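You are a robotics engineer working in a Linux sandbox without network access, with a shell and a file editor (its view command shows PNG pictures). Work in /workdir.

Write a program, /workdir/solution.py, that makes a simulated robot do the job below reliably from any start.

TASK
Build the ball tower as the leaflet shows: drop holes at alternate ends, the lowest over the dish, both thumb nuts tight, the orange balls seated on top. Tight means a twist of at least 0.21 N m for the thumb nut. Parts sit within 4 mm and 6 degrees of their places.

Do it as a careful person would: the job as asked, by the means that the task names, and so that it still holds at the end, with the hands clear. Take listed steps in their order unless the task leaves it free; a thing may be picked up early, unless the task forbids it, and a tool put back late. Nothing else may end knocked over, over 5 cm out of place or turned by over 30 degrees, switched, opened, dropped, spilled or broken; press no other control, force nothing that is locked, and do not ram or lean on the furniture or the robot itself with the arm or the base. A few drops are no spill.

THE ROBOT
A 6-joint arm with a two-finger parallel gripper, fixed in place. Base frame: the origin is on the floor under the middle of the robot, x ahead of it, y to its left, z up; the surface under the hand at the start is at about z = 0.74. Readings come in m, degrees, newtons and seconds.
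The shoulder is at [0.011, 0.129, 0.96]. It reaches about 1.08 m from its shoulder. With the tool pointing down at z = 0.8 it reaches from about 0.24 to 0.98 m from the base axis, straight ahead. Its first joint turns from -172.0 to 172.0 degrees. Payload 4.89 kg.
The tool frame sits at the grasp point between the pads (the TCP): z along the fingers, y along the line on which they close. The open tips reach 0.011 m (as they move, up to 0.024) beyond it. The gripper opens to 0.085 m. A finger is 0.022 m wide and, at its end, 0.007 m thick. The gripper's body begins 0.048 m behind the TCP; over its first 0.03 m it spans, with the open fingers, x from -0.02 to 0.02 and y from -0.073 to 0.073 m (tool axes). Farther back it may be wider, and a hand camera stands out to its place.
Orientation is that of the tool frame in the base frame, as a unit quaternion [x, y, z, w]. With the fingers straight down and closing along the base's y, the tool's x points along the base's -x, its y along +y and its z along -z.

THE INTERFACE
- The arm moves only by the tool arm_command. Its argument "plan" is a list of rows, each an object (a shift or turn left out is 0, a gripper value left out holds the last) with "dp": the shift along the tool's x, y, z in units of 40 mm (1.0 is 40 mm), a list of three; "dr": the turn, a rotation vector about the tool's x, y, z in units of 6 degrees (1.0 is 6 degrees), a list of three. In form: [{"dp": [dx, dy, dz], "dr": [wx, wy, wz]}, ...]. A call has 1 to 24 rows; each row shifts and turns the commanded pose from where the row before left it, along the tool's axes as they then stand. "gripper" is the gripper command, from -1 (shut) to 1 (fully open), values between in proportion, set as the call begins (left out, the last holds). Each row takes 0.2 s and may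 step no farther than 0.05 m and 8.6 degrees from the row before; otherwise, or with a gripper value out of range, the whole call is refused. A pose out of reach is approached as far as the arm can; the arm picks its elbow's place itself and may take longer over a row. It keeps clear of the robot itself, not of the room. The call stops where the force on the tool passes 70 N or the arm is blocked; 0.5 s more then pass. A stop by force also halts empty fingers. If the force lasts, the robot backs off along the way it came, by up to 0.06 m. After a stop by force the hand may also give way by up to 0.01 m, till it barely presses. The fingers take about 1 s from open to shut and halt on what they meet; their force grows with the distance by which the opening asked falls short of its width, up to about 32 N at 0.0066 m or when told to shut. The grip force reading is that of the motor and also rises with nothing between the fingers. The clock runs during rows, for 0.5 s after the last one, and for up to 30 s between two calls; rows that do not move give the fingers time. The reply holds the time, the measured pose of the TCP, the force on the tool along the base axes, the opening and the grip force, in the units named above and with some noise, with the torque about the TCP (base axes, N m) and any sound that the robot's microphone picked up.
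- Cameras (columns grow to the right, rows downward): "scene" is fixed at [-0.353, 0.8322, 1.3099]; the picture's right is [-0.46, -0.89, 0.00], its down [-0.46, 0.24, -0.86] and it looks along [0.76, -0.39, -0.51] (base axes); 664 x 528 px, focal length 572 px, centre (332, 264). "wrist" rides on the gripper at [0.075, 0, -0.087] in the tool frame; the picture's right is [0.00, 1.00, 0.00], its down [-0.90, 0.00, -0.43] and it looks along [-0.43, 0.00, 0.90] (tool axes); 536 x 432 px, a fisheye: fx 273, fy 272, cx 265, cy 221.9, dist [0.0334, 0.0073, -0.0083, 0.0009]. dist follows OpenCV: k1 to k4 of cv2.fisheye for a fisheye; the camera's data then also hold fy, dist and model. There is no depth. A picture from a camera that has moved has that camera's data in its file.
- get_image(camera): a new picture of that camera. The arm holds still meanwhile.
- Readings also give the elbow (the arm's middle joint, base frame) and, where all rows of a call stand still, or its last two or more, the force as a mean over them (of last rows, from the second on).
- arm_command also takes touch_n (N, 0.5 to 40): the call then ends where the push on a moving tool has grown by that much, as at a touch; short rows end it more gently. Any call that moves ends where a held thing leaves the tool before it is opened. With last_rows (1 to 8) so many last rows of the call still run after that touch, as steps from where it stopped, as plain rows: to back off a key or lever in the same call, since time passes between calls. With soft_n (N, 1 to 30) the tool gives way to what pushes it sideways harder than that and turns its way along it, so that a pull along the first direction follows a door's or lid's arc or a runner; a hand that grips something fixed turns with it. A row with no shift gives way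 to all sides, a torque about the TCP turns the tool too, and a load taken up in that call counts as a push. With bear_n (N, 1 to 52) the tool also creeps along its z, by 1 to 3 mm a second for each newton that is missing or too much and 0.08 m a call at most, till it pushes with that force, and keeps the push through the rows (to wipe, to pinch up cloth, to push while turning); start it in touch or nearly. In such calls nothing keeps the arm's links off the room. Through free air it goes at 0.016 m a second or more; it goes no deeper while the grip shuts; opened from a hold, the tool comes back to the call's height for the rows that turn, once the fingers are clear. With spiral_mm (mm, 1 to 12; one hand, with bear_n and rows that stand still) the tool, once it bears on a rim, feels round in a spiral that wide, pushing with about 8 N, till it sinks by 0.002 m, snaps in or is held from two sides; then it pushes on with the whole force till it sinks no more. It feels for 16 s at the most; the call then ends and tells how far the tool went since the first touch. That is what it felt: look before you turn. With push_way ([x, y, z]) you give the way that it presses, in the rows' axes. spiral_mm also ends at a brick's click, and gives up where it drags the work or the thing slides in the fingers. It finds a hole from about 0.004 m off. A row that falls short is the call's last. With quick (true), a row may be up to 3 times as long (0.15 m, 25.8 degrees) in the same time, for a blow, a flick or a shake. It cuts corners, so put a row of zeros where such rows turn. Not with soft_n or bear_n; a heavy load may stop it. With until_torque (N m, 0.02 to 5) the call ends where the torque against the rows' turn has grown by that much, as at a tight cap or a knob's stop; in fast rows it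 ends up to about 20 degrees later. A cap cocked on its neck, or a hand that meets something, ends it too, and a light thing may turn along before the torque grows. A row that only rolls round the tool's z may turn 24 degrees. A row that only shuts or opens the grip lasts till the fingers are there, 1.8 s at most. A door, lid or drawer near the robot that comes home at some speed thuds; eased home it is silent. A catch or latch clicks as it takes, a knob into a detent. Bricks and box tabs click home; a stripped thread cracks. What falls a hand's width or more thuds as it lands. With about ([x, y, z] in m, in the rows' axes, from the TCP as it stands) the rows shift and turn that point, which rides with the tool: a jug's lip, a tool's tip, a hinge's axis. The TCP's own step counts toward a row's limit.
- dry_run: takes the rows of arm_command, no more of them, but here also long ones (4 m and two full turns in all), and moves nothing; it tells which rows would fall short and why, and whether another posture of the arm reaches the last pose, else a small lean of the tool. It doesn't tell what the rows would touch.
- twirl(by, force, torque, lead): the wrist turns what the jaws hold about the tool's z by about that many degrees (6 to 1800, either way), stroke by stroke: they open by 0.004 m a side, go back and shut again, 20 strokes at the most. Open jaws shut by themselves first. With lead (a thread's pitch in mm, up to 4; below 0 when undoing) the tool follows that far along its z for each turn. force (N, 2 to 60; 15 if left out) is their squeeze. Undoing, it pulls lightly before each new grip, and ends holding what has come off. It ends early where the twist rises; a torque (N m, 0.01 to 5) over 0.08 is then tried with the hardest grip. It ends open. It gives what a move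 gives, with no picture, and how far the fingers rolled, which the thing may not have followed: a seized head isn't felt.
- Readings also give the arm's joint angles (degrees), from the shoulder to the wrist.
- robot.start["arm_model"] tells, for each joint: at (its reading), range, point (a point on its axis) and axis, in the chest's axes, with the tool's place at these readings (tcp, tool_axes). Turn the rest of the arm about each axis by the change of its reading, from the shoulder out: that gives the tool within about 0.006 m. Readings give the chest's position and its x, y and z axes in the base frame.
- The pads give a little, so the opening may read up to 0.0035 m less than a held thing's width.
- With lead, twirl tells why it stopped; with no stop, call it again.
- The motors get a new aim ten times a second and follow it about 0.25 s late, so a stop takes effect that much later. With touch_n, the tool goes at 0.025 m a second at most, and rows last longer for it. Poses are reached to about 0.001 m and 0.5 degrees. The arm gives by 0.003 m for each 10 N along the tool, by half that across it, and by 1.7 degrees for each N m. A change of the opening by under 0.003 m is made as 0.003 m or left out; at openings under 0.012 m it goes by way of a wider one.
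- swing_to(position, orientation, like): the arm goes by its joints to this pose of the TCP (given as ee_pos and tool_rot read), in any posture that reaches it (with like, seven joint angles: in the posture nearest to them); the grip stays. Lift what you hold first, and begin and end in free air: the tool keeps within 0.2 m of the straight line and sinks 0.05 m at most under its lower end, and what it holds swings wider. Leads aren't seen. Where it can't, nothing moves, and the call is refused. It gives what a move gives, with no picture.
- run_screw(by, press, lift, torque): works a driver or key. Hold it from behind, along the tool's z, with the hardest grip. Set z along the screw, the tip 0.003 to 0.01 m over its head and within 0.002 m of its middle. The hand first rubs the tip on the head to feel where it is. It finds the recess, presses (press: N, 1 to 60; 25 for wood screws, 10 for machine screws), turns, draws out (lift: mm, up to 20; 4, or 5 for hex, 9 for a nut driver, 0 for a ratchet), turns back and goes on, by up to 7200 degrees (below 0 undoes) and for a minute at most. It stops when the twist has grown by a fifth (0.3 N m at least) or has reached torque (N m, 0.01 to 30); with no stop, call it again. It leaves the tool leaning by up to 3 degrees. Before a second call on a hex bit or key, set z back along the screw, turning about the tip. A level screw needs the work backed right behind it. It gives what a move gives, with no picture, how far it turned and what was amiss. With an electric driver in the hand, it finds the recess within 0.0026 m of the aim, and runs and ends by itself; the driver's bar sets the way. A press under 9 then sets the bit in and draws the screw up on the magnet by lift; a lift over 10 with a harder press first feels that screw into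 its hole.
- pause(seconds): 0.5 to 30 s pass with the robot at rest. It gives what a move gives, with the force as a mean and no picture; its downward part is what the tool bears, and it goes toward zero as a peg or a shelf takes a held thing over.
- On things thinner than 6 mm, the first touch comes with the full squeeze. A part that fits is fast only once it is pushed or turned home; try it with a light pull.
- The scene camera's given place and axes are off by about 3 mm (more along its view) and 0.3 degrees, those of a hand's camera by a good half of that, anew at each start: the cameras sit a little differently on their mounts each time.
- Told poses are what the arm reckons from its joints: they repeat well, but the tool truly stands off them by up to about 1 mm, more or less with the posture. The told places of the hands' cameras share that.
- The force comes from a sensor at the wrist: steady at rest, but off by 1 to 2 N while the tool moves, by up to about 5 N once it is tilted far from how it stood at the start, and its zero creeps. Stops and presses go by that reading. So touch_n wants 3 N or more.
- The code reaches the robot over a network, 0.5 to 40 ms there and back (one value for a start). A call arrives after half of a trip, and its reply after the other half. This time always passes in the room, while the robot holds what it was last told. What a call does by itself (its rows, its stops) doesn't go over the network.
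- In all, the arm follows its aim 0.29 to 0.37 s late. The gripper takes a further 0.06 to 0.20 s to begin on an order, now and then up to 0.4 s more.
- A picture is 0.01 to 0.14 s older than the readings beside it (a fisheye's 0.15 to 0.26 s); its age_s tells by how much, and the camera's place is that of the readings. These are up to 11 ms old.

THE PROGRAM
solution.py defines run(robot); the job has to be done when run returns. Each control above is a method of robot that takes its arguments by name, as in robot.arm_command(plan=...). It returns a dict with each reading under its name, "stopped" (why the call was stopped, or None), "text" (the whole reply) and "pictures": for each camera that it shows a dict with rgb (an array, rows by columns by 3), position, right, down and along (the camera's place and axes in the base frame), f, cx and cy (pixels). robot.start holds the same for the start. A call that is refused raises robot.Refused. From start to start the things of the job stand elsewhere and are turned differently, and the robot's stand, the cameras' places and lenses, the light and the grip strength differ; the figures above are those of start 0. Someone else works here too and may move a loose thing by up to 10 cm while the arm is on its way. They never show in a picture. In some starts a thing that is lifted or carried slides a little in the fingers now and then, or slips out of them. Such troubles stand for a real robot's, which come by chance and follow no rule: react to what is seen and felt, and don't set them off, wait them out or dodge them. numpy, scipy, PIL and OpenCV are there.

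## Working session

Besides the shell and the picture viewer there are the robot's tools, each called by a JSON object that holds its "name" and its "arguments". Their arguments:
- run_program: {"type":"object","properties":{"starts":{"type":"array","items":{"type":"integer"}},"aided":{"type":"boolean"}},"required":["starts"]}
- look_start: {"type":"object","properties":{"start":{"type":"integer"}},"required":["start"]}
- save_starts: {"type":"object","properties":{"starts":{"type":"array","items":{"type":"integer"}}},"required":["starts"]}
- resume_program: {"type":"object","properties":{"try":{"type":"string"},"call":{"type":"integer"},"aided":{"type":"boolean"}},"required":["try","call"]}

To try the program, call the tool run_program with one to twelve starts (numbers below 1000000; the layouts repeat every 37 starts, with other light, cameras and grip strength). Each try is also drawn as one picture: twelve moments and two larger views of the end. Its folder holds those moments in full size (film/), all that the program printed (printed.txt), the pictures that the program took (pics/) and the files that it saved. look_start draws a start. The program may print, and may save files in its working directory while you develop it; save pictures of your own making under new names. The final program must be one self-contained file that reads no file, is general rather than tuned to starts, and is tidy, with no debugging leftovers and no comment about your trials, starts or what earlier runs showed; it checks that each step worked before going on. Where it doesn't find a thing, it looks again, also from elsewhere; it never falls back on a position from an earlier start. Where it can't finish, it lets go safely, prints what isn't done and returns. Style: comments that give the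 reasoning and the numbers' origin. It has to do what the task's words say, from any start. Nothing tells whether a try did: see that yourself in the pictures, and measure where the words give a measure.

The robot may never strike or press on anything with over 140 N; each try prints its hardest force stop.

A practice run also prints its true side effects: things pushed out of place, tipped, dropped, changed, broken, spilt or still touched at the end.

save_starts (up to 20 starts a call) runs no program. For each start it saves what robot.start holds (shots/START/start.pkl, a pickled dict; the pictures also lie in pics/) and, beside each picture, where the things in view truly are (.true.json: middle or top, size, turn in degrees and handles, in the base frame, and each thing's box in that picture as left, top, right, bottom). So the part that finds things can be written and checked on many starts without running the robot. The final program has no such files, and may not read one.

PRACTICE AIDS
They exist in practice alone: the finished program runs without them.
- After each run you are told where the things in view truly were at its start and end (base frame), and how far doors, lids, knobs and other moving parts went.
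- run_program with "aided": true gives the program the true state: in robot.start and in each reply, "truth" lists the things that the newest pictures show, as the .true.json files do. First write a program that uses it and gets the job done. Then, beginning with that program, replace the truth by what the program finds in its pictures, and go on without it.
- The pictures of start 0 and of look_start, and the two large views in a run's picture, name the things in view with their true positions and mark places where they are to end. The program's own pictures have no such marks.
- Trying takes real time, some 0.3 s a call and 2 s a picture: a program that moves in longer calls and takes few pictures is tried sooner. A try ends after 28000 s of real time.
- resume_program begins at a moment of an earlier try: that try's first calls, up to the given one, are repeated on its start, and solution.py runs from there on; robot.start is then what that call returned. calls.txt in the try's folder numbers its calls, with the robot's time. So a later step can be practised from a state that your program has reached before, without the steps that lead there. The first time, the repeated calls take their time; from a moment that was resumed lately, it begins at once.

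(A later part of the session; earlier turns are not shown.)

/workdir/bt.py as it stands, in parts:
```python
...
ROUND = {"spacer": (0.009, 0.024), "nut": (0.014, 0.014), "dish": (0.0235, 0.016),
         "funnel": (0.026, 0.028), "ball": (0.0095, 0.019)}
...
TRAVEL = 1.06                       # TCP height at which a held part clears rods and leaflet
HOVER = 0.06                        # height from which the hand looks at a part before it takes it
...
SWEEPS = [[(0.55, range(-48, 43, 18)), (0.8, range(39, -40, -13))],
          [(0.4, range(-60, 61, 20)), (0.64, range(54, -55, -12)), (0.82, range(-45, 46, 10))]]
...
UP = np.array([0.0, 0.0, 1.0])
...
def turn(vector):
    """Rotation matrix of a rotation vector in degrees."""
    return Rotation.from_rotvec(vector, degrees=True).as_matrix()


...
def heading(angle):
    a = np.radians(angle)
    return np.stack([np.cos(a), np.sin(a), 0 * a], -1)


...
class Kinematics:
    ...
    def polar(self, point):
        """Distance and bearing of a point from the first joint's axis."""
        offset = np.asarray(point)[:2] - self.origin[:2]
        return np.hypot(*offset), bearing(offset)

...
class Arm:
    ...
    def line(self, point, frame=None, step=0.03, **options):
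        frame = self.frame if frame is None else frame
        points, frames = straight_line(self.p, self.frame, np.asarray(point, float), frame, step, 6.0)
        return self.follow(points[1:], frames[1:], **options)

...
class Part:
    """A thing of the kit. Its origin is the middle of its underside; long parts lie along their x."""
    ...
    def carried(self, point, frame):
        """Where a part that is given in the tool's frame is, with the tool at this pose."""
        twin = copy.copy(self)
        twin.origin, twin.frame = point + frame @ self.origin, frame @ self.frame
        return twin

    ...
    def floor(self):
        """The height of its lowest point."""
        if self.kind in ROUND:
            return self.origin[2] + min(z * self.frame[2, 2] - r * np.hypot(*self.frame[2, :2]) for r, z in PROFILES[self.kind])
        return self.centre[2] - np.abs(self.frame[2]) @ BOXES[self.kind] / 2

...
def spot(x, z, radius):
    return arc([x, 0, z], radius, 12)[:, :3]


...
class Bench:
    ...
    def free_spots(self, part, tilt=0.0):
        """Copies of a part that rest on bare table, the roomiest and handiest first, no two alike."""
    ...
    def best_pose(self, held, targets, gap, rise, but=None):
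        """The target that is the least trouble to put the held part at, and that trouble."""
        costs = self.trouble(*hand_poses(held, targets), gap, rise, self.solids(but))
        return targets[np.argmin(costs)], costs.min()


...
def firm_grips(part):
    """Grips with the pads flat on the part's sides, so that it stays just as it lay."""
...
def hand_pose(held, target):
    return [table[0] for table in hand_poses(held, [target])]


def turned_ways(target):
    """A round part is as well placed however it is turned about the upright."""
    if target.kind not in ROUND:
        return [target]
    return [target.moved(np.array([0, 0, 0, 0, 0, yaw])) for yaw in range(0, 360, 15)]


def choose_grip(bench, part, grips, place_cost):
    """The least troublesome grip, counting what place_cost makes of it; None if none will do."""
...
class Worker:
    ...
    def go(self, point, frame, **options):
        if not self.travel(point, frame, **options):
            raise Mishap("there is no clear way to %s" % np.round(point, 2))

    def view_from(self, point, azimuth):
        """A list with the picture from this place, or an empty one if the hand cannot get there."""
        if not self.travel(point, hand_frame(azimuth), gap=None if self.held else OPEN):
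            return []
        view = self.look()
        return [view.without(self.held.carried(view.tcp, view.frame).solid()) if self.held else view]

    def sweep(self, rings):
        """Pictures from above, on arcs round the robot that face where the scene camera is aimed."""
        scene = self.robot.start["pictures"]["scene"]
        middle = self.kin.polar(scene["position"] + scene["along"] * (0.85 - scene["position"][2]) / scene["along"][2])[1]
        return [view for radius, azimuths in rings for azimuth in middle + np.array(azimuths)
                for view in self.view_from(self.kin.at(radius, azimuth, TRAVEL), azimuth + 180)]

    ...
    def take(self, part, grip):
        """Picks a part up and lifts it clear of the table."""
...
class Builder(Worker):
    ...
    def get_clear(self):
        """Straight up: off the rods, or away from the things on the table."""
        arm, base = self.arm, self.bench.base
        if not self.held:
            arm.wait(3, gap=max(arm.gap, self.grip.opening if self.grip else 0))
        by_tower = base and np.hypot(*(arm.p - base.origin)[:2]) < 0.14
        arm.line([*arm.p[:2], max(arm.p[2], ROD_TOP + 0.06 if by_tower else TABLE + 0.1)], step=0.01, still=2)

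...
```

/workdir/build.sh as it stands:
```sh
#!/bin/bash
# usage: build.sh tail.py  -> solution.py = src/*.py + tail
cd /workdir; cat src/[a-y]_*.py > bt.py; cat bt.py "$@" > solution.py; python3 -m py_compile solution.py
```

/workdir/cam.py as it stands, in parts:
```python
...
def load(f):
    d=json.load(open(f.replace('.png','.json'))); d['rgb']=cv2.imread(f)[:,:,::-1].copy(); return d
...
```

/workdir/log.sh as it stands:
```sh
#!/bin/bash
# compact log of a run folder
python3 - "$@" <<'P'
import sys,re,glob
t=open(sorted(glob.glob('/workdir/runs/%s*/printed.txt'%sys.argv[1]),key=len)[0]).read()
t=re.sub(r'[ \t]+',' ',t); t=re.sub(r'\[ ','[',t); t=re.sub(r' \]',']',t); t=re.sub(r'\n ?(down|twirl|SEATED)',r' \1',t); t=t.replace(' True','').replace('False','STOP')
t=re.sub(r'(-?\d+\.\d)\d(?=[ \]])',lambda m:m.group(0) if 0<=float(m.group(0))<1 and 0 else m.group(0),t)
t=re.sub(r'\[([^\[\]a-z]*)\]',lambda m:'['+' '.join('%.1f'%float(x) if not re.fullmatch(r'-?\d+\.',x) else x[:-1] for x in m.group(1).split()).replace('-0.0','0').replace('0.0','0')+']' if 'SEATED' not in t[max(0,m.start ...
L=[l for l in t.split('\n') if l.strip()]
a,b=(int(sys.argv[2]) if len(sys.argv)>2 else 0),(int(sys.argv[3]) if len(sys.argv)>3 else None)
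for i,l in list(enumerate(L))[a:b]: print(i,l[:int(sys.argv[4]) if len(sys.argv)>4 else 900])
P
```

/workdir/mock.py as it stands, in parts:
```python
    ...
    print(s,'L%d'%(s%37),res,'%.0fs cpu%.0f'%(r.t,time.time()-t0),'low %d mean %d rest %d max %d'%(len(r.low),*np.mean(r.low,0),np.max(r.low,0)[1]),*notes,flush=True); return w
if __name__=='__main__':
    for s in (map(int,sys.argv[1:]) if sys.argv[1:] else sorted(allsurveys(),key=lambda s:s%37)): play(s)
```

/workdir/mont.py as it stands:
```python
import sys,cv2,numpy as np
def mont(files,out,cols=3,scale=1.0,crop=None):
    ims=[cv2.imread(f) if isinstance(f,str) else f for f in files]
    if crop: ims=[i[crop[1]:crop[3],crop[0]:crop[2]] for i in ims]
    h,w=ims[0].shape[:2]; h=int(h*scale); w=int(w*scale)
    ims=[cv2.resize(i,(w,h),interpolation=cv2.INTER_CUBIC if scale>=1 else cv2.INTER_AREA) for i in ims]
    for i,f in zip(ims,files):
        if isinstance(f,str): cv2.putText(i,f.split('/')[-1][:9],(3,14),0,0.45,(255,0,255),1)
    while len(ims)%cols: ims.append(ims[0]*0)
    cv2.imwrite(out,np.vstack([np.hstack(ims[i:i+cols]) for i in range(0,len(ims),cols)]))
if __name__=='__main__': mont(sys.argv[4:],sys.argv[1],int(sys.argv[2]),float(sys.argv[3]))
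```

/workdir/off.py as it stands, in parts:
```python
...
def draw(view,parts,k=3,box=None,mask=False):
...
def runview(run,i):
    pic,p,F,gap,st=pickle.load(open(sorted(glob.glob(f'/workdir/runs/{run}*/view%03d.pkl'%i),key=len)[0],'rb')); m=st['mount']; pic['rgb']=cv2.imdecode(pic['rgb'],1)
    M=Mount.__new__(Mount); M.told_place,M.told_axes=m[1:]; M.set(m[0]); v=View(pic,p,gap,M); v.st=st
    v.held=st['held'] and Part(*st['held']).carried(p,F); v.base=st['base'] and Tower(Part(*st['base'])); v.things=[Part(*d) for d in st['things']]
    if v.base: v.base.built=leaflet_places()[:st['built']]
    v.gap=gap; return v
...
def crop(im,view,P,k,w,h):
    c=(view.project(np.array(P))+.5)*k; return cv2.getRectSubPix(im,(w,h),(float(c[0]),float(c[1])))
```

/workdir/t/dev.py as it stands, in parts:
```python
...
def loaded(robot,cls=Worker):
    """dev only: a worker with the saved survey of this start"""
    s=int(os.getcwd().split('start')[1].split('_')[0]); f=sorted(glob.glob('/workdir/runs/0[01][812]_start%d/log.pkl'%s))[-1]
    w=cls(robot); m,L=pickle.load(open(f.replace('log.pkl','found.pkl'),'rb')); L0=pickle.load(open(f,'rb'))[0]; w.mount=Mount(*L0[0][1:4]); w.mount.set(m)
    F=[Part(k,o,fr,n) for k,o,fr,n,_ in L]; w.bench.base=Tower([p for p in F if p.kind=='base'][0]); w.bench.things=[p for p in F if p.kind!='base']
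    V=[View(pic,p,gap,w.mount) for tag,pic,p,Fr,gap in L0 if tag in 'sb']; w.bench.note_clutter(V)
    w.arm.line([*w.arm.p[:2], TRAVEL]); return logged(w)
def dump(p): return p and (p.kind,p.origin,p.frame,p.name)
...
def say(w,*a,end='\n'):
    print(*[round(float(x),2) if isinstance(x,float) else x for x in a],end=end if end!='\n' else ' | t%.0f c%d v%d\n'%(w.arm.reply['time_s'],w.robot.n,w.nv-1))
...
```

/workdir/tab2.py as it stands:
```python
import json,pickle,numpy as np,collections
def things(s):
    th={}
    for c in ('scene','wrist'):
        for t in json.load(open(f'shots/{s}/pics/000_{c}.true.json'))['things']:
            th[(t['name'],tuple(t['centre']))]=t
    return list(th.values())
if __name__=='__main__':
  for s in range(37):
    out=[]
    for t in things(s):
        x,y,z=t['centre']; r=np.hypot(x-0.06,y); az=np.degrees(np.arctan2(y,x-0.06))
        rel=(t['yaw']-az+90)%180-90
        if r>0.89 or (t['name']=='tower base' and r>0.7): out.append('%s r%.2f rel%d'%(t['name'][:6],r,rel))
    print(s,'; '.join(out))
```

View /workdir/v/a.png

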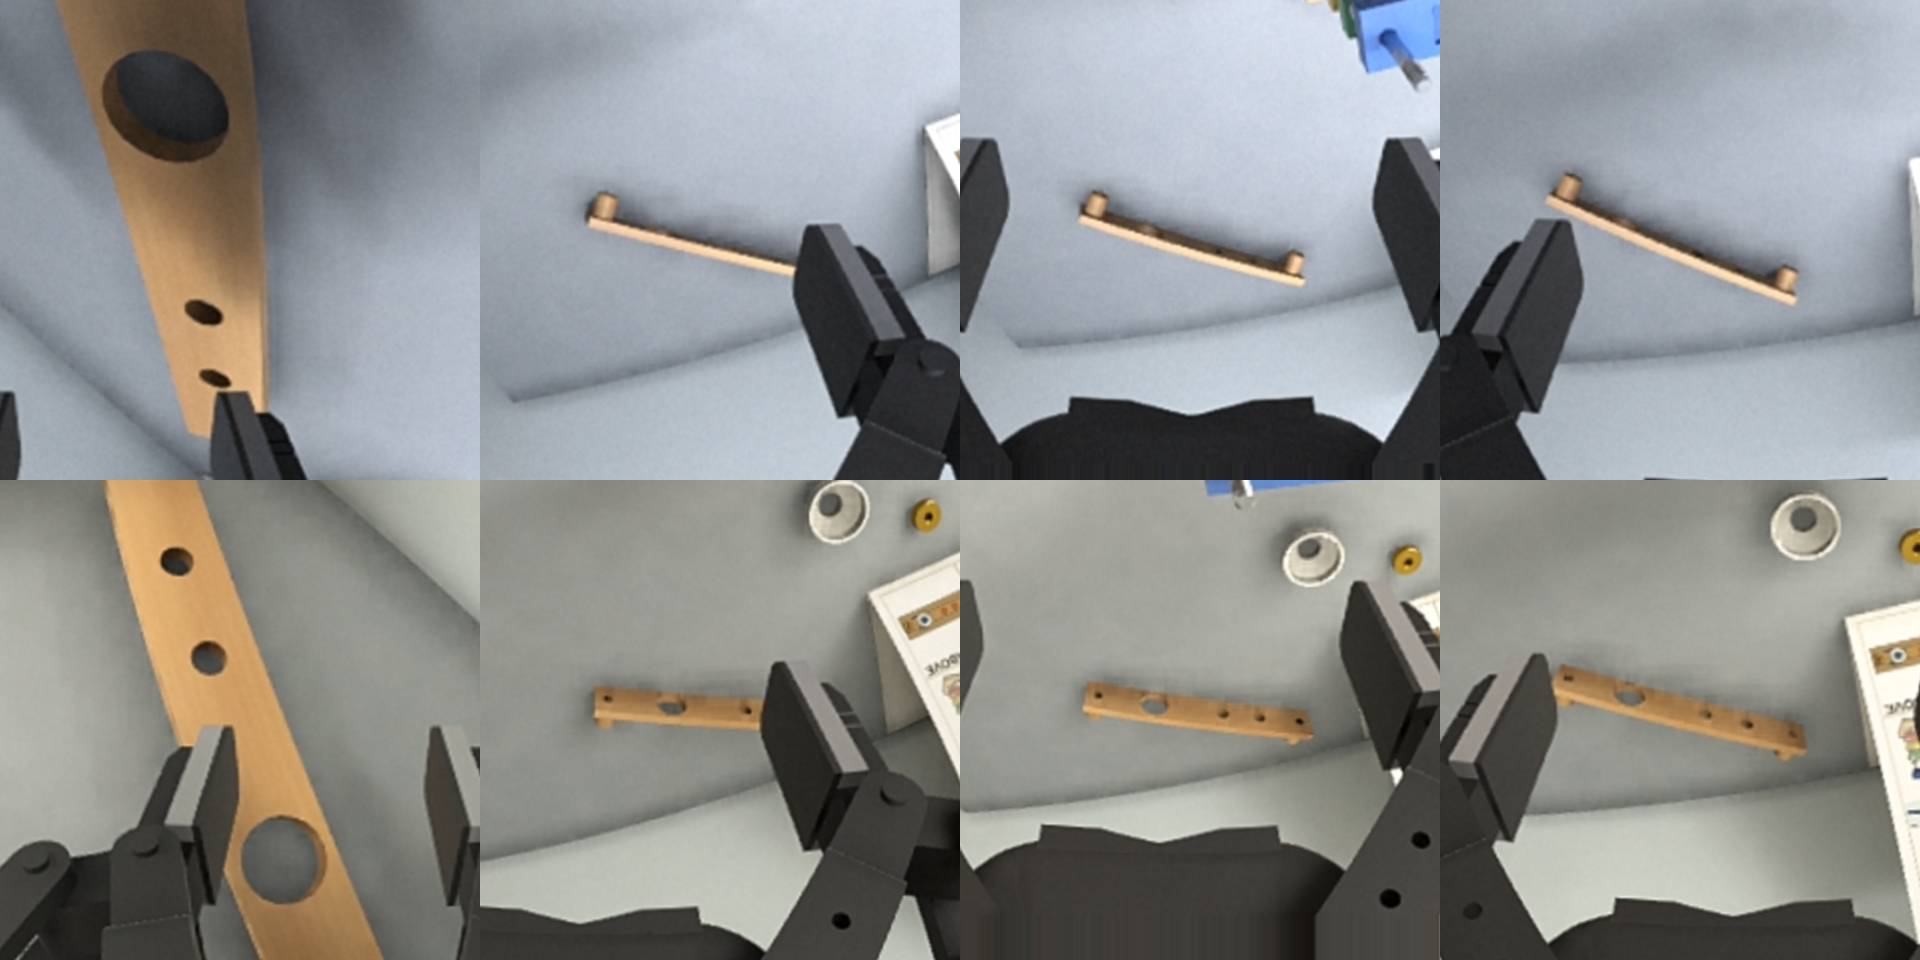

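```bash
cd /workdir && ./log.sh 038_start7 26 32 2500; echo; ./log.sh 038_start3 24 32 2500; echo; ./log.sh 038_start1 20 23 2500
```

```text
26 take nut [8 0] 0.67 [-0.8 0.6] gap 27.5 28.9 held 0.48 [0.3 0.3 -0.7] [0.1 -1.0 0] put 0.47 | t1160 c490 v113
27 take nut [0 0] 0.71 [0.6 1.1] gap 27.2 34.1 held 0.58 [0.3 0.5 -0.6] [0.1 -1.0 0] low 155 145 LOST at [0.4 0.3 0.8] 
28 MISHAP the nut is not in the fingers | t1176 c500 v115
29 missing {'nut': 1} found [('nut', array([517.74, 241.19, 747.]), 0, 0.65)] | t1204 c514 v121
30 take nut [0 0] 0.58 [-1.6 0.5] gap 28.0 31.8 held 0.46 [0.4 0.1 1.3] [-0.1 4.9 0] low 92 145 held 0.44 [-0.2 0.2 0.2] [-0.1 -0.1 0] sight 0.78 [-0.4 -0.4] 0.54 settle 2 [-0.4 0.1] -0.0  down 9.66 [-0.2 -0.3 -0.5] STOP held 0.39 [0.1 -0.1 0.6] [0.2 2.3 0] level [1.2 -1.8 0] -1.93  down 12.94 [-0.1 0.3 -0.3]  down 8.34 [-0.2 0.3 -0.2] STOP held 0.32 [0.3 0.1 0.1] [-0.1 -0.1 0] level [-0.1 -0 0] -2.82 held 0.33 [0.1 0 0] [-0.1 -0.2 0] sight 0.77 [-0.1 -0.1] 0.56 settle 2 [0 0] -0.0  down 7.11 [0.2 -0.1 -0.1] STOP held 0.4 [1.2 -0.1 -0.4] [0 -7.8 0] level [-3.5 7.0 0] -3.54  down 6.91 [-0.1 -0.1 -0.5] STOP held 0.35 [-0.1 0.1 0] [0 0.4 0] level [-0.1 -0.3 0] -4.07 held 0.39 [-0 0.2 -0.1] [0.1 -0.2 0] sight 0.81 [-0.5 -0.1] 0.63 settle 0 [0 -0.1] 0.0  down 6.87 [0.1 0.2 0.3] STOP held 0.35 [1.2 0.3 3.4] [-0.1 15.9 0] level [7.5 -13.9 0] -7.19  down 2.33 [-0.2 1.1 -0.2] STOP [heard: thud, thud, thud, thud]  twirl 150.0 4.72 the grip shut on nothing 
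31 MISHAP a thumb nut does not come tight | t1318 c575 v131

24 take nut [16 0] 0.68 [0.5 0.4] gap 27.3 33.4 held 0.44 [1.1 0.4 -0.8] [0 -1.4 0] LOST at [0.6 0.6 1.0] 
25 MISHAP the nut is not in the fingers | t1146 c470 v104
26 missing {'nut': 1} found [('nut', array([606.31, 569.73, 747.]), 0, 0.61)] | t1180 c488 v111
27 take nut [8 0] 0.58 [-0.1 0.5] gap 27.9 34.8 held 0.39 [1.8 0.1 0.1] [-0.1 12.9 0] put 1.95 | t1214 c502 v113
28 take nut [0 0] 0.52 [0.7 -0.1] gap 27.9 36.5 held 0.37 [0 -0.1 1.2] [-0.1 4.9 0] low 289 123 held 0.43 [0.3 -0.3 -0.1] [-0.3 0 0] sight 0.76 [-0.5 0.3] 0.44 settle 3 [0.2 0.1] 0.0  down 9.84 [0.1 -0.2 0.5] STOP held 0.48 [0.3 0.6 -6.8] [0.2 -8.6 0] level [-4.4 7.0 0] 5.62  down 16.15 [0.4 -0.2 0.6] STOP held 0.42 [0.1 0.2 -0.2] [-0 -0.4 -0] level [-0.2 0.3 0] 5.33 held 0.51 [0.4 0 -0.6] [0 -1.2 -0] sight 0.65 [-0.4 -0.2] 0.41 settle 0 [-0.1 -0.1] 0.0  down 16.9 [0.2 0 -2.5] STOP held 0.44 [-0.1 0 0.2] [0 0.6 0] level [0.5 -0.2 0] 5.62  down 16.41 [0.5 0 -2.4] STOP held 0.53 [2.4 -0.3 -6.4] [0 -7.5 0] level [-4.0 6.3 0] 12.06 held 0.49 [0 0 -0.1] [0 -0.3 0] sight 0.72 [-0.6 0] 0.38 settle 5 [0.2 -0.2] -0.0  down 8.53 [0.2 -4.2 -18.3] STOP held 0.23 [-1.1 -0.5 -0.4] [-0.2 -0.4 0] level [-0.3 0.2 0] -2.26 ease [0 -4.3 -19.6] ease [0.1 -4.2 -20.1] ease [-0.1 -3.9 -19.6] ease [-0.4 -3.6 -19.3]  down 8.86 [1.5 -5.1 -19.5] STOP held 0.22 [-0.5 -0.4 0.2] [-0.1 0.5 0] level [0.3 -0.4 0] -2.46 held 0.32 [-2.6 0.1 -0.5] [0.1 11.9 0] sight 0.68 [-0.2 -0.3] 0.54 settle 0 [0.2 0] -0.0  down 24.57 [0.4 1.2 -17.1] STOP held 0.3 [-3.4 0.4 2.3] [0.1 28.0 0] level [14.4 -22.4 0] 12.01 ease [0.3 1.2 -17.3] ease [0.3 1.1 -17.3]  down 15.57 [1.2 2.1 -13.3] ease [1.6 1.4 -14.2] ease [1.0 1.2 -15.3] ease [0.8 1.4 -15.8] ease [0.3 1.1 -17.3]  down 10.97 [3.4 1.6 -16.0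] STOP held 0.46 [-5.2 -0.1 -11.1] [0 2.3 0] level [2.0 -3.0 0] 12.14 held 0.4 [3.6 0.2 7.0] [-0 0.4 0] sight 0.61 [-1.9 0.2] 0.36 settle 4 [0 0.5] 0.0  down 13.62 [0.1 -5.1 -24.8] STOP held 0.5 [-1.9 0.2 0.2] [0 3.7 0] level [2.7 -4.2 0] 3.18 ease [-1.8 -3.2 -23.3] ease [-2.3 -2.5 -22.4] ease [-1.6 -3.0 -22.2] ease [-2.3 -2.6 -22.2]  down 14.97 [-1.5 -2.7 -19.0] ease [-1.5 -2.5 -18.8] ease [-2.6 -1.2 -17.5] ease [-1.4 -2.3 -17.6] ease [-2.9 -0.9 -17.4]  down 14.67 [-2.7 0.2 -6.8] ease [-1.3 -1.2 -6.5] ease [-1.3 -1.0 -6.8] ease [0.1 -2.3 -6.8] ease [-1.0 -1.4 -7.0]  down 14.47 [-0.6 -0.5 2.6] held 0.4 [1.3 0.2 -0.2] [0.1 -1.8 0] level [-1.0 1.5 0] 2.77 held 0.46 [7.6 0 13.4] [0.1 18.3 0] sight 0.54 [-2.0 -0.4] 0.32 settle 0 [0 -0.2] -0.0  down 3.09 [0.4 0.3 0.6] STOP held 0.44 [3.1 0.1 2.7] [0 -4.0 0] level [-2.4 3.6 0] -11.95  down -0.79 [0.5 0.6 3.5]  twirl 0.0 3.62 the jaws are shut, and hold nothing 
29 MISHAP a thumb nut does not come tight | t1432 c640 v132
30 missing {'nut': 1} found [('nut', array([437.33, 226.9 , 747.]), 0, 0.79)] | t1464 c657 v139
31 take nut [0 0] 0.75 [0 0.2] gap 27.5 34.7 held 0.52 [0.7 0.1 -0.4] [0 0.2 -0] low 120 127 held 0.59 [0.2 0 -0.2] [-0.1 -0.3 -0] sight 0.72 [-0.9 0.1] 0.43 settle 2 [0.1 0.1] 0.0  down 0.86 [-0.1 -0.2 0.9] STOP  twirl 1050.0 4.52 None  twirl 1950.0 2.42 None  twirl 2179.0 2.42 the twist at the wrist rose to the torque asked for  SEATED nut 0.67/0.8 | t1681 c683 v143

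20 take yellow [-12 0] 0.89 [1.0 0.6] gap 33.9 32.1 held 0.78 [-0.4 0.5 0.3] [0.1 -0 -0.1] low 237 189 held 0.84 [-0.1 0 0.1] [0.1 0 0] held 0.81 [-0.1 0 0.2] [0.1 -0.1 -0.1] sight 0.8 [-1.7 -0.8] 0.02 settle 7 [-0.1 0.5] 0.01  down 137.68 [0.4 -0.2 0] STOP held 0.83 [-0.1 0 -0.2] [0 0.2 0.1] level [0.3 0 0] 0.21  down 140.5 [0.2 -0.4 -0.9]  down 122.8 [4.4 2.1 1.1] ease [2.6 2.0 0.9] ease [0.8 -0.1 -0.3]  down 79.7 [0.2 -0.4 0.3]  down 38.9 [0.9 -0.3 -0.1]  down -1.0 [2.6 -0.5 1.6]  SEATED yellow 0.84/0.8 | t690 c337 v82
21 take spacer [-18 0] 0.51 [-0.5 0.5] gap 17.7 28.9 held 0.6 [-1.7 0.6 1.9] [-0.1 0.3 0] held 0.61 [-0.1 0.2 0.3] [0.1 0.7 0] sight 0.74 [-0.2 0.7] 0.64 settle 0 [-0.1 0.1] -0.0  down 60.22 [-0.6 -0.2 1] STOP held 0.68 [0 0.1 0] [0 0.1 0] level [0 -0.5 0] -1.84  down 63.22 [-0.6 -0.1 -0.5]  down 60.32 [-0.6 -0.2 -0.5] STOP held 0.64 [-0.1 0 0.1] [0 0.1 0] level [0.1 0.2 -0] -1.75 held 0.68 [-0.1 0 0] [-0.1 -0.2 0] sight 0.73 [-1.0 -0.2] 0.53 settle 1 [-0.3 0.1] -0.0  down 59.99 [0.3 0.1 -0.4] STOP held 0.63 [0.3 -0.1 -0.1] [0.2 -2.1 0] level [-0.4 2.2 0] -2.02  down 59.37 [0.7 0 -0.5] STOP held 0.62 [0.2 0 -0.5] [0 -0.7 -0] level [0 0.6 -0] -2.25 held 0.64 [-0.1 0 0] [0.1 -0.3 -0] sight 0.72 [-0.3 -0.2] 0.53 settle 1 [-0.1 -0.1] 0.0  down 57.89 [2.5 2.6 -1.0] STOP held 0.63 [0.1 0 -0.1] [0 -0.5 0] level [-0.4 0.7 0] -3.99  down 58.82 [0.4 0.2 -0.5] STOP held 0.66 [0.1 0.1 -0.2] [0 -0.4 -0] level [0 0.5 -0] -3.0 held 0.69 [0 0.1 0] [-0.1 0 0] sight 0.73 [0 -0.2] 0.59 settle 1 [-0.1 0.3] -0.0  down 59.95 [0.1 -0.1 0.4] STOP held 0.65 [-0.1 0 -0.1] [0 -0.5 -0] level [0.2 0.5 -0] -1.96  down 60.2 [-0.4 0.3 0.9] STOP held 0.67 [0.1 0 0] [-0 0.2 0] level [0.1 -0.2 0] -1.8 held 0.64 [-0.1 0 0] [0.1 -0.2 0] sight 0.7 [-0.7 -0.5] 0.57 settle 0 [0.1 -0.1] -0.0  down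 59.18 [2.1 0.1 1.5] STOP held 0.68 [0 -0.1 -0] [0 -0.1 0] level [0.1 0.2 -0] -2.8  down 59.77 [0.3 -0.2 0.8] STOP held 0.69 [0.2 0.1 -0.1] [-0.1 0.3 0] level [0.1 -0.3 0] -2.16 held 0.63 [0 0 0] [0 0.1 0] sight 0.74 [-0.8 0] 0.59 settle 2 [0.2 0.2] -0.0  down 59.97 [0.2 0 0.1] STOP held 0.64 [0 0 -0.2] [-0.1 -0 0] level [0.1 0.1 -0] -1.85  down 60.13 [0.5 0 0.2] STOP held 0.67 [0.1 0 -0.2] [0 -0.1 -0] level [-0.2 0 0] -1.74 
22 MISHAP the spacer does not go in | t822 c439 v102
```

```bash
cd /workdir && cat > t/o2.py <<'E'
import sys; sys.path.insert(0,'/workdir')
from off import *
def heldshots(run,idx,k=3,w=380,h=380,outline=True):
    ims=[]
    for i in idx:
        v=runview(run,i); P=v.tcp+.02*v.frame[:,2]
        im=crop(draw(v,[v.held] if v.held and outline else [],k),v,P,k,w,h); cv2.putText(im,str(i),(5,20),0,.7,(255,0,255),2); ims.append(im)
    return ims
if __name__=='__main__':
    ims=heldshots(sys.argv[1],eval(sys.argv[2]),outline=len(sys.argv)<4); mont(ims,'v/a.png',5)
E
python3 t/o2.py 038_start7 "range(122,132)"
```

```text
(no output)
```

View /workdir/v/a.png

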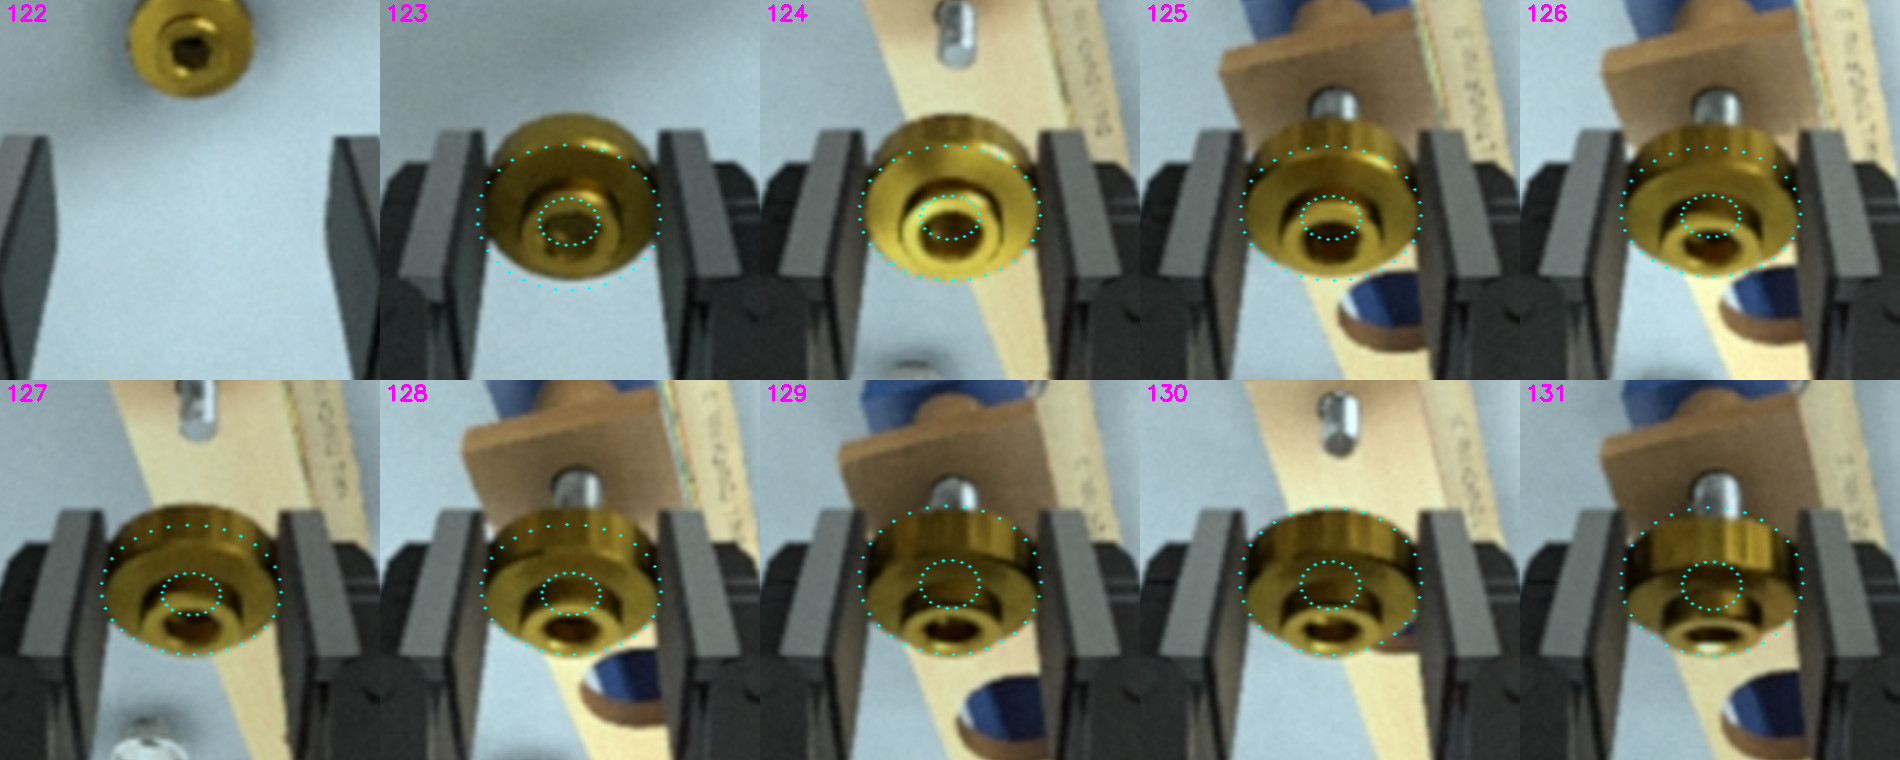

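```bash
cd /workdir
cat > t/o3.py <<'E'
import sys; sys.path.insert(0,'/workdir')
from off import *
ims=[]
for i in (83,84,85,86,88,89,91,94,97,100):
    v=runview('038_start1',i); P=v.tcp+.03*v.frame[:,2]; k=3
    im=crop(draw(v,([v.held] if v.held else [])+[v.base],k),v,P,k,380,520); cv2.putText(im,str(i),(5,20),0,.7,(255,0,255),2); ims.append(im)
    T=v.st['truth']; 
    if T and v.held:
        for t in T:
            if 'spacer' in t['name'] and np.linalg.norm(np.array(t['middle'])-v.held.centre)<.01: print(i,(np.array(t['middle'])-v.held.centre)*1000)
            if 'base' in t['name']: print('  base',(np.array(t['middle'])-v.base.origin)[:2]*1000,t.get('turn'),v.base.yaw)
mont(ims,'v/a.png',5)
E
python3 t/o3.py
```

```text
Traceback (most recent call last):
  File "/workdir/t/o3.py", line 11, in <module>
    if 'base' in t['name']: print('  base',(np.array(t['middle'])-v.base.origin)[:2]*1000,t.get('turn'),v.base.yaw)
                                                     ~^^^^^^^^^^
KeyError: 'middle'
```

View /workdir/v/a.png

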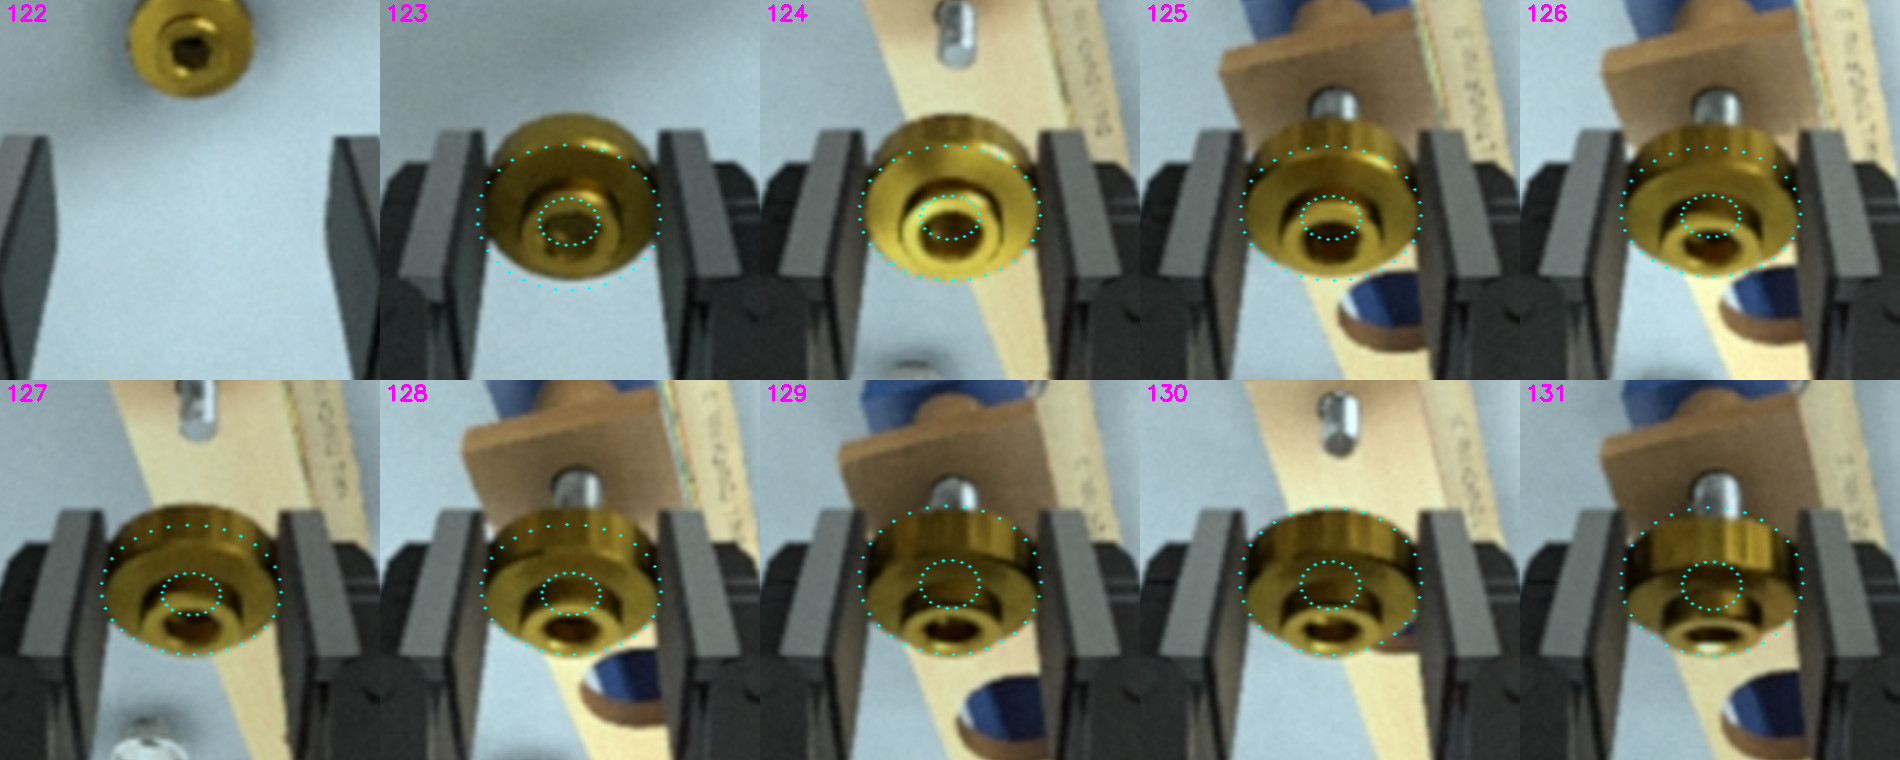

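```bash
cd /workdir && sed -i "s/t\['middle'\]/t['centre']/g; s/t.get('turn')/t.get('yaw')/" t/o3.py && python3 t/o3.py && cp v/a.png v/b.png
```

```text
  base [1.75 0.74] -148.0 -147.8971386734289
84 [1.02 0.5  0.3 ]
  base [1.75 0.74] -148.0 -147.8971386734289
85 [-1.27 -0.96  0.91]
  base [ 1.28 -0.21] -148.0 -148.06320371527468
86 [-1.91 -1.24  1.82]
  base [ 1.28 -0.21] -148.0 -148.06320371527468
88 [-1.69 -1.77  1.65]
  base [ 1.95 -0.12] -148.0 -148.06038595963898
89 [-3.4  -1.28  1.98]
  base [ 1.95 -0.12] -148.0 -148.06038595963898
91 [-2.56 -1.12  2.33]
  base [ 1.66 -0.1 ] -148.0 -148.0786968664525
94 [-1.7  -1.25  2.03]
  base [ 1.1  -0.15] -148.0 -148.07500604329854
97 [-2.19 -0.84  1.82]
  base [1.13 0.13] -148.0 -148.14978310450843
100 [-1.77 -1.22  2.26]
```

View /workdir/v/b.png

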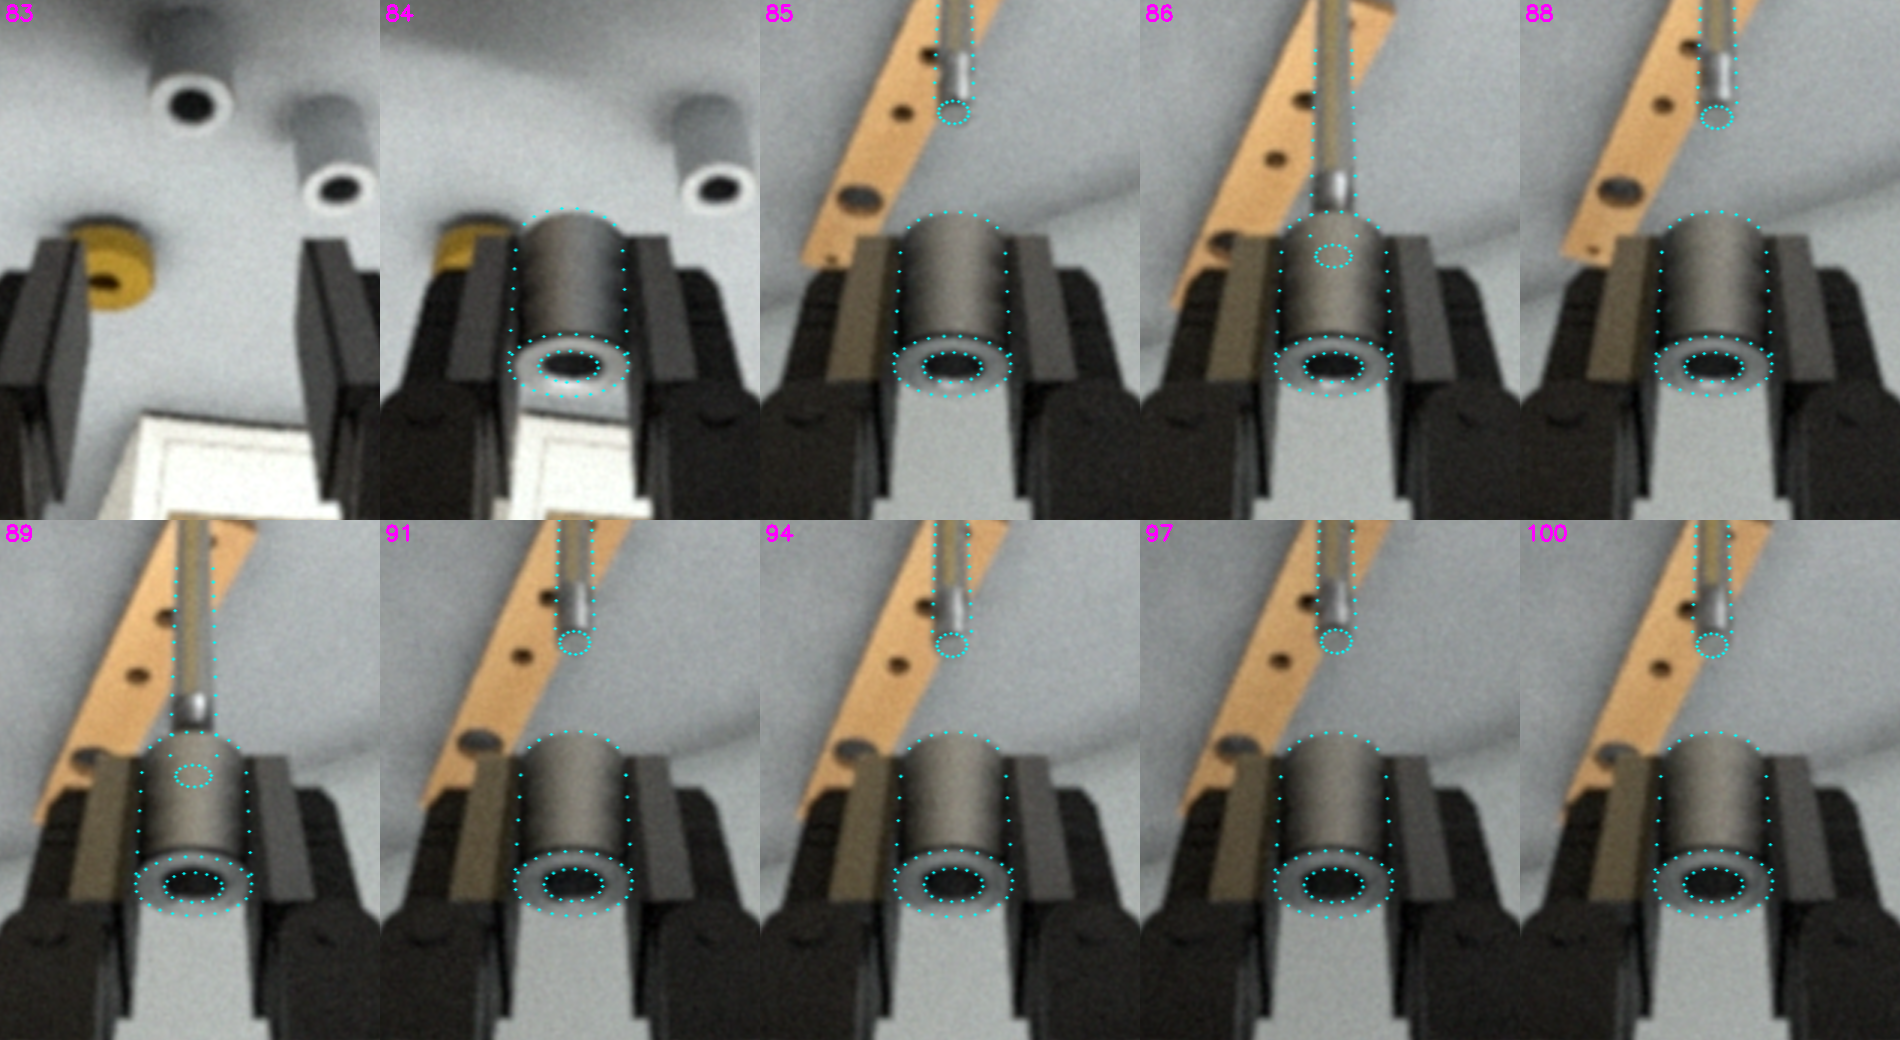

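```bash
cd /workdir && cat > t/o4.py <<'E'
import sys; sys.path.insert(0,'/workdir')
from off import *
import os
NAME={'spacer':'spacer','nut':'nut','funnel':'hopper','ramp':'ramp','bar':'bar','dish':'dish','ball':'orange'}
def records():
    out=[]
    for d in sorted(glob.glob('runs/03[78]_start*')):
        fs=sorted(glob.glob(d+'/view*.pkl')); S=[pickle.load(open(f,'rb'))[1:] for f in fs]
        for i,(p,F,gap,st) in enumerate(S):
            if st['held'] and not S[i-1][3]['held'] and i+2<len(S) and S[i+1][3]['held']:
                out.append((d[5:],i))
    return out
if __name__=='__main__':
  R=records(); pickle.dump(R,open('/tmp/recs.pkl','wb')); rows={}
  for run,i in R:
    v,n=runview(run,i),runview(run,i+1); h=v.held
    if h.lying: continue
    T=[t for t in (v.st['truth'] or []) if NAME[h.kind] in t['name'] and np.linalg.norm(np.array(t['centre'])-h.centre)<.01]
    if not T: continue
    t=np.array(T[0]['centre']); a=(t-h.centre)@v.frame*1000; b=(t-Part(*n.st['held']).carried(v.tcp,v.frame).centre)@v.frame*1000
    rows.setdefault(h.kind,[]).append((run,*a,*b,np.degrees(np.arcsin(v.frame[2,0]))))
  for k,r in rows.items():
    A=np.array([x[1:] for x in r]); print(k,len(A),'prior mean',A[:,:3].mean(0),'sd',A[:,:3].std(0),' fit mean',A[:,3:6].mean(0),'sd',A[:,3:6].std(0))
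    if k in('spacer','nut'):
        for run in sorted({x[0] for x in r}):
            B=np.array([x[1:] for x in r if x[0]==run]); print('   ',run,len(B),B[:,:3].mean(0),B[:,:3].std(0),'|',B[:,3:6].mean(0),B[:,3:6].std(0))
E
python3 t/o4.py
```

```text
dish 15 prior mean [0.1  0.05 0.15] sd [0.38 0.4  0.24]  fit mean [-0.01 -0.26  0.57] sd [0.48 0.36 0.27]
spacer 114 prior mean [-0.14  0.07  0.01] sd [0.63 0.36 0.32]  fit mean [ 0.23 -0.24 -0.08] sd [0.55 0.44 0.5 ]
    037_start1 8 [-0.27 -0.13  0.14] [0.33 0.31 0.3 ] | [ 0.17 -0.44 -0.1 ] [0.34 0.37 0.4 ]
    037_start10 7 [0.23 0.19 0.16] [0.32 0.18 0.24] | [ 0.4  -0.38  0.16] [0.18 0.28 0.29]
    037_start11 8 [ 1.04  0.64 -0.02] [0.42 0.32 0.45] | [0.95 0.53 0.27] [0.44 0.46 0.58]
    037_start3 6 [-0.49 -0.02 -0.11] [0.25 0.12 0.44] | [-0.09 -0.2  -0.27] [0.5  0.15 0.5 ]
    037_start4 7 [-0.12  0.09  0.19] [0.48 0.43 0.25] | [ 0.41 -0.03  0.16] [0.33 0.46 0.38]
    037_start6 8 [-0.72  0.21  0.11] [0.54 0.36 0.21] | [-0.56 -0.08  0.11] [0.39 0.4  0.45]
    037_start7 8 [-0.09 -0.1  -0.03] [0.45 0.4  0.2 ] | [ 0.08 -0.37  0.1 ] [0.4  0.4  0.36]
    037_start8 6 [ 0.12 -0.13 -0.06] [0.3  0.26 0.27] | [ 0.5  -0.52  0.06] [0.29 0.25 0.46]
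    038_start0 7 [-1.05  0.17 -0.12] [0.5  0.27 0.29] | [-0.6  -0.12 -0.1 ] [0.28 0.28 0.52]
    038_start1 9 [-0.36  0.09 -0.03] [0.51 0.39 0.34] | [ 0.23 -0.36 -0.56] [0.41 0.45 0.62]
    038_start10 8 [-0.31 -0.05 -0.12] [0.44 0.18 0.26] | [ 0.07 -0.64 -0.23] [0.49 0.24 0.25]
    038_start3 8 [-0.5   0.01  0.19] [0.44 0.07 0.25] | [ 0.11 -0.24 -0.15] [0.22 0.16 0.36]
    038_start4 8 [0.32 0.23 0.02] [0.3  0.29 0.34] | [ 0.78  0.09 -0.27] [0.36 0.29 0.57]
    038_start7 8 [ 0.05 -0.08 -0.07] [0.36 0.21 0.22] | [ 0.33 -0.44 -0.04] [0.36 0.23 0.43]
    038_start8 8 [ 0.06 -0.07 -0.13] [0.34 0.38 0.27] | [ 0.58 -0.37 -0.24] [0.37 0.38 0.43]
ramp 54 prior mean [0.08 0.04 0.02] sd [0.62 0.42 0.36]  fit mean [ 0.01 -0.29  0.09] sd [0.81 0.46 0.4 ]
bar 8 prior mean [0.13 0.05 0.06] sd [0.32 0.24 0.39]  fit mean [ 0.25 -0.3   0.62] sd [0.27 0.3  0.47]
ball 7 prior mean [0.2  0.05 0.27] sd [0.31 0.3  0.18]  fit mean [ 0.99 -0.3  -0.58] sd [0.4  0.31 0.44]
```

```bash
cd /workdir
cat > t/e10.py <<'E'

def run(robot):
    """dev: lets parts fall, to learn the poses they come to rest in"""
    w=loaded(robot,Builder); b=w.bench; s=int(os.getcwd().split('start')[1].split('_')[0]); rng=np.random.default_rng(s); high=s in (40,44)
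    for name in ['funnel','nut','nut','dish','bar','red','green','ball']:
        try:
            for part in sorted([p for p in b.things if p.name==name and p.match>=0],key=lambda p:w.kin.polar(p.origin)[0]):
                spots=[x for tw in itertools.islice(b.free_spots(part),3) for x in tw]; spots=[y for x in spots for y in turned_ways(x)]
                grip=choose_grip(b,part,firm_grips(part) or [],lambda held,gap:b.best_pose(held,spots,gap,HOVER,but=part)[1])
                if grip: break
            if not grip: print(name,'no grip'); continue
            w.take(part,grip); spot,_=b.best_pose(w.held,spots,grip.opening,HOVER,but=part); p,F=hand_pose(w.held,spot)
            h=HOVER if not high else 0.15; d=heading(rng.uniform(0,360))
            if high: F=F@turn([rng.uniform(-25,25),rng.uniform(-25,25)*(part.kind in ROUND),0])
            w.go(p+h*UP-0.04*d,F); w.held=None
            w.arm.line(p+h*UP+0.08*d,F,step=0.021 if name=='ball' else 0.04,gap=grip.opening,still=8)
            V=w.view_from(spot.origin*[1,1,0]+0.97*UP,w.kin.polar(spot.origin)[1]+180) or w.view_from(spot.origin*[1,1,0]+TRAVEL*UP,w.kin.polar(spot.origin)[1]+180)
            key={'funnel':'hopper','ball':'orange'}.get(name,name); T=[t for t in w.robot.truth if key in t['name']]
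            t=T and min(T,key=lambda t:np.linalg.norm(t['centre']-spot.origin))
            say(w,'\nDROP',name,t and ((np.array(t['centre'])-spot.origin)*1000,t['centre'],t['yaw'],t['tilt']))
            if t: spot.origin[:2]=t['centre'][:2]; spot.frame=turn([0,0,t['yaw']])
            spot.match=-1; b.things.append(spot)
        except Failed as e: say(w,'FAILED',name,e); w.get_clear()
    w.sweep(SWEEPS[0]); say(w,'swept'); print(' '*3000); print('end')
E
./build.sh t/dev.py t/e10.py
```

```text
(no output)
```

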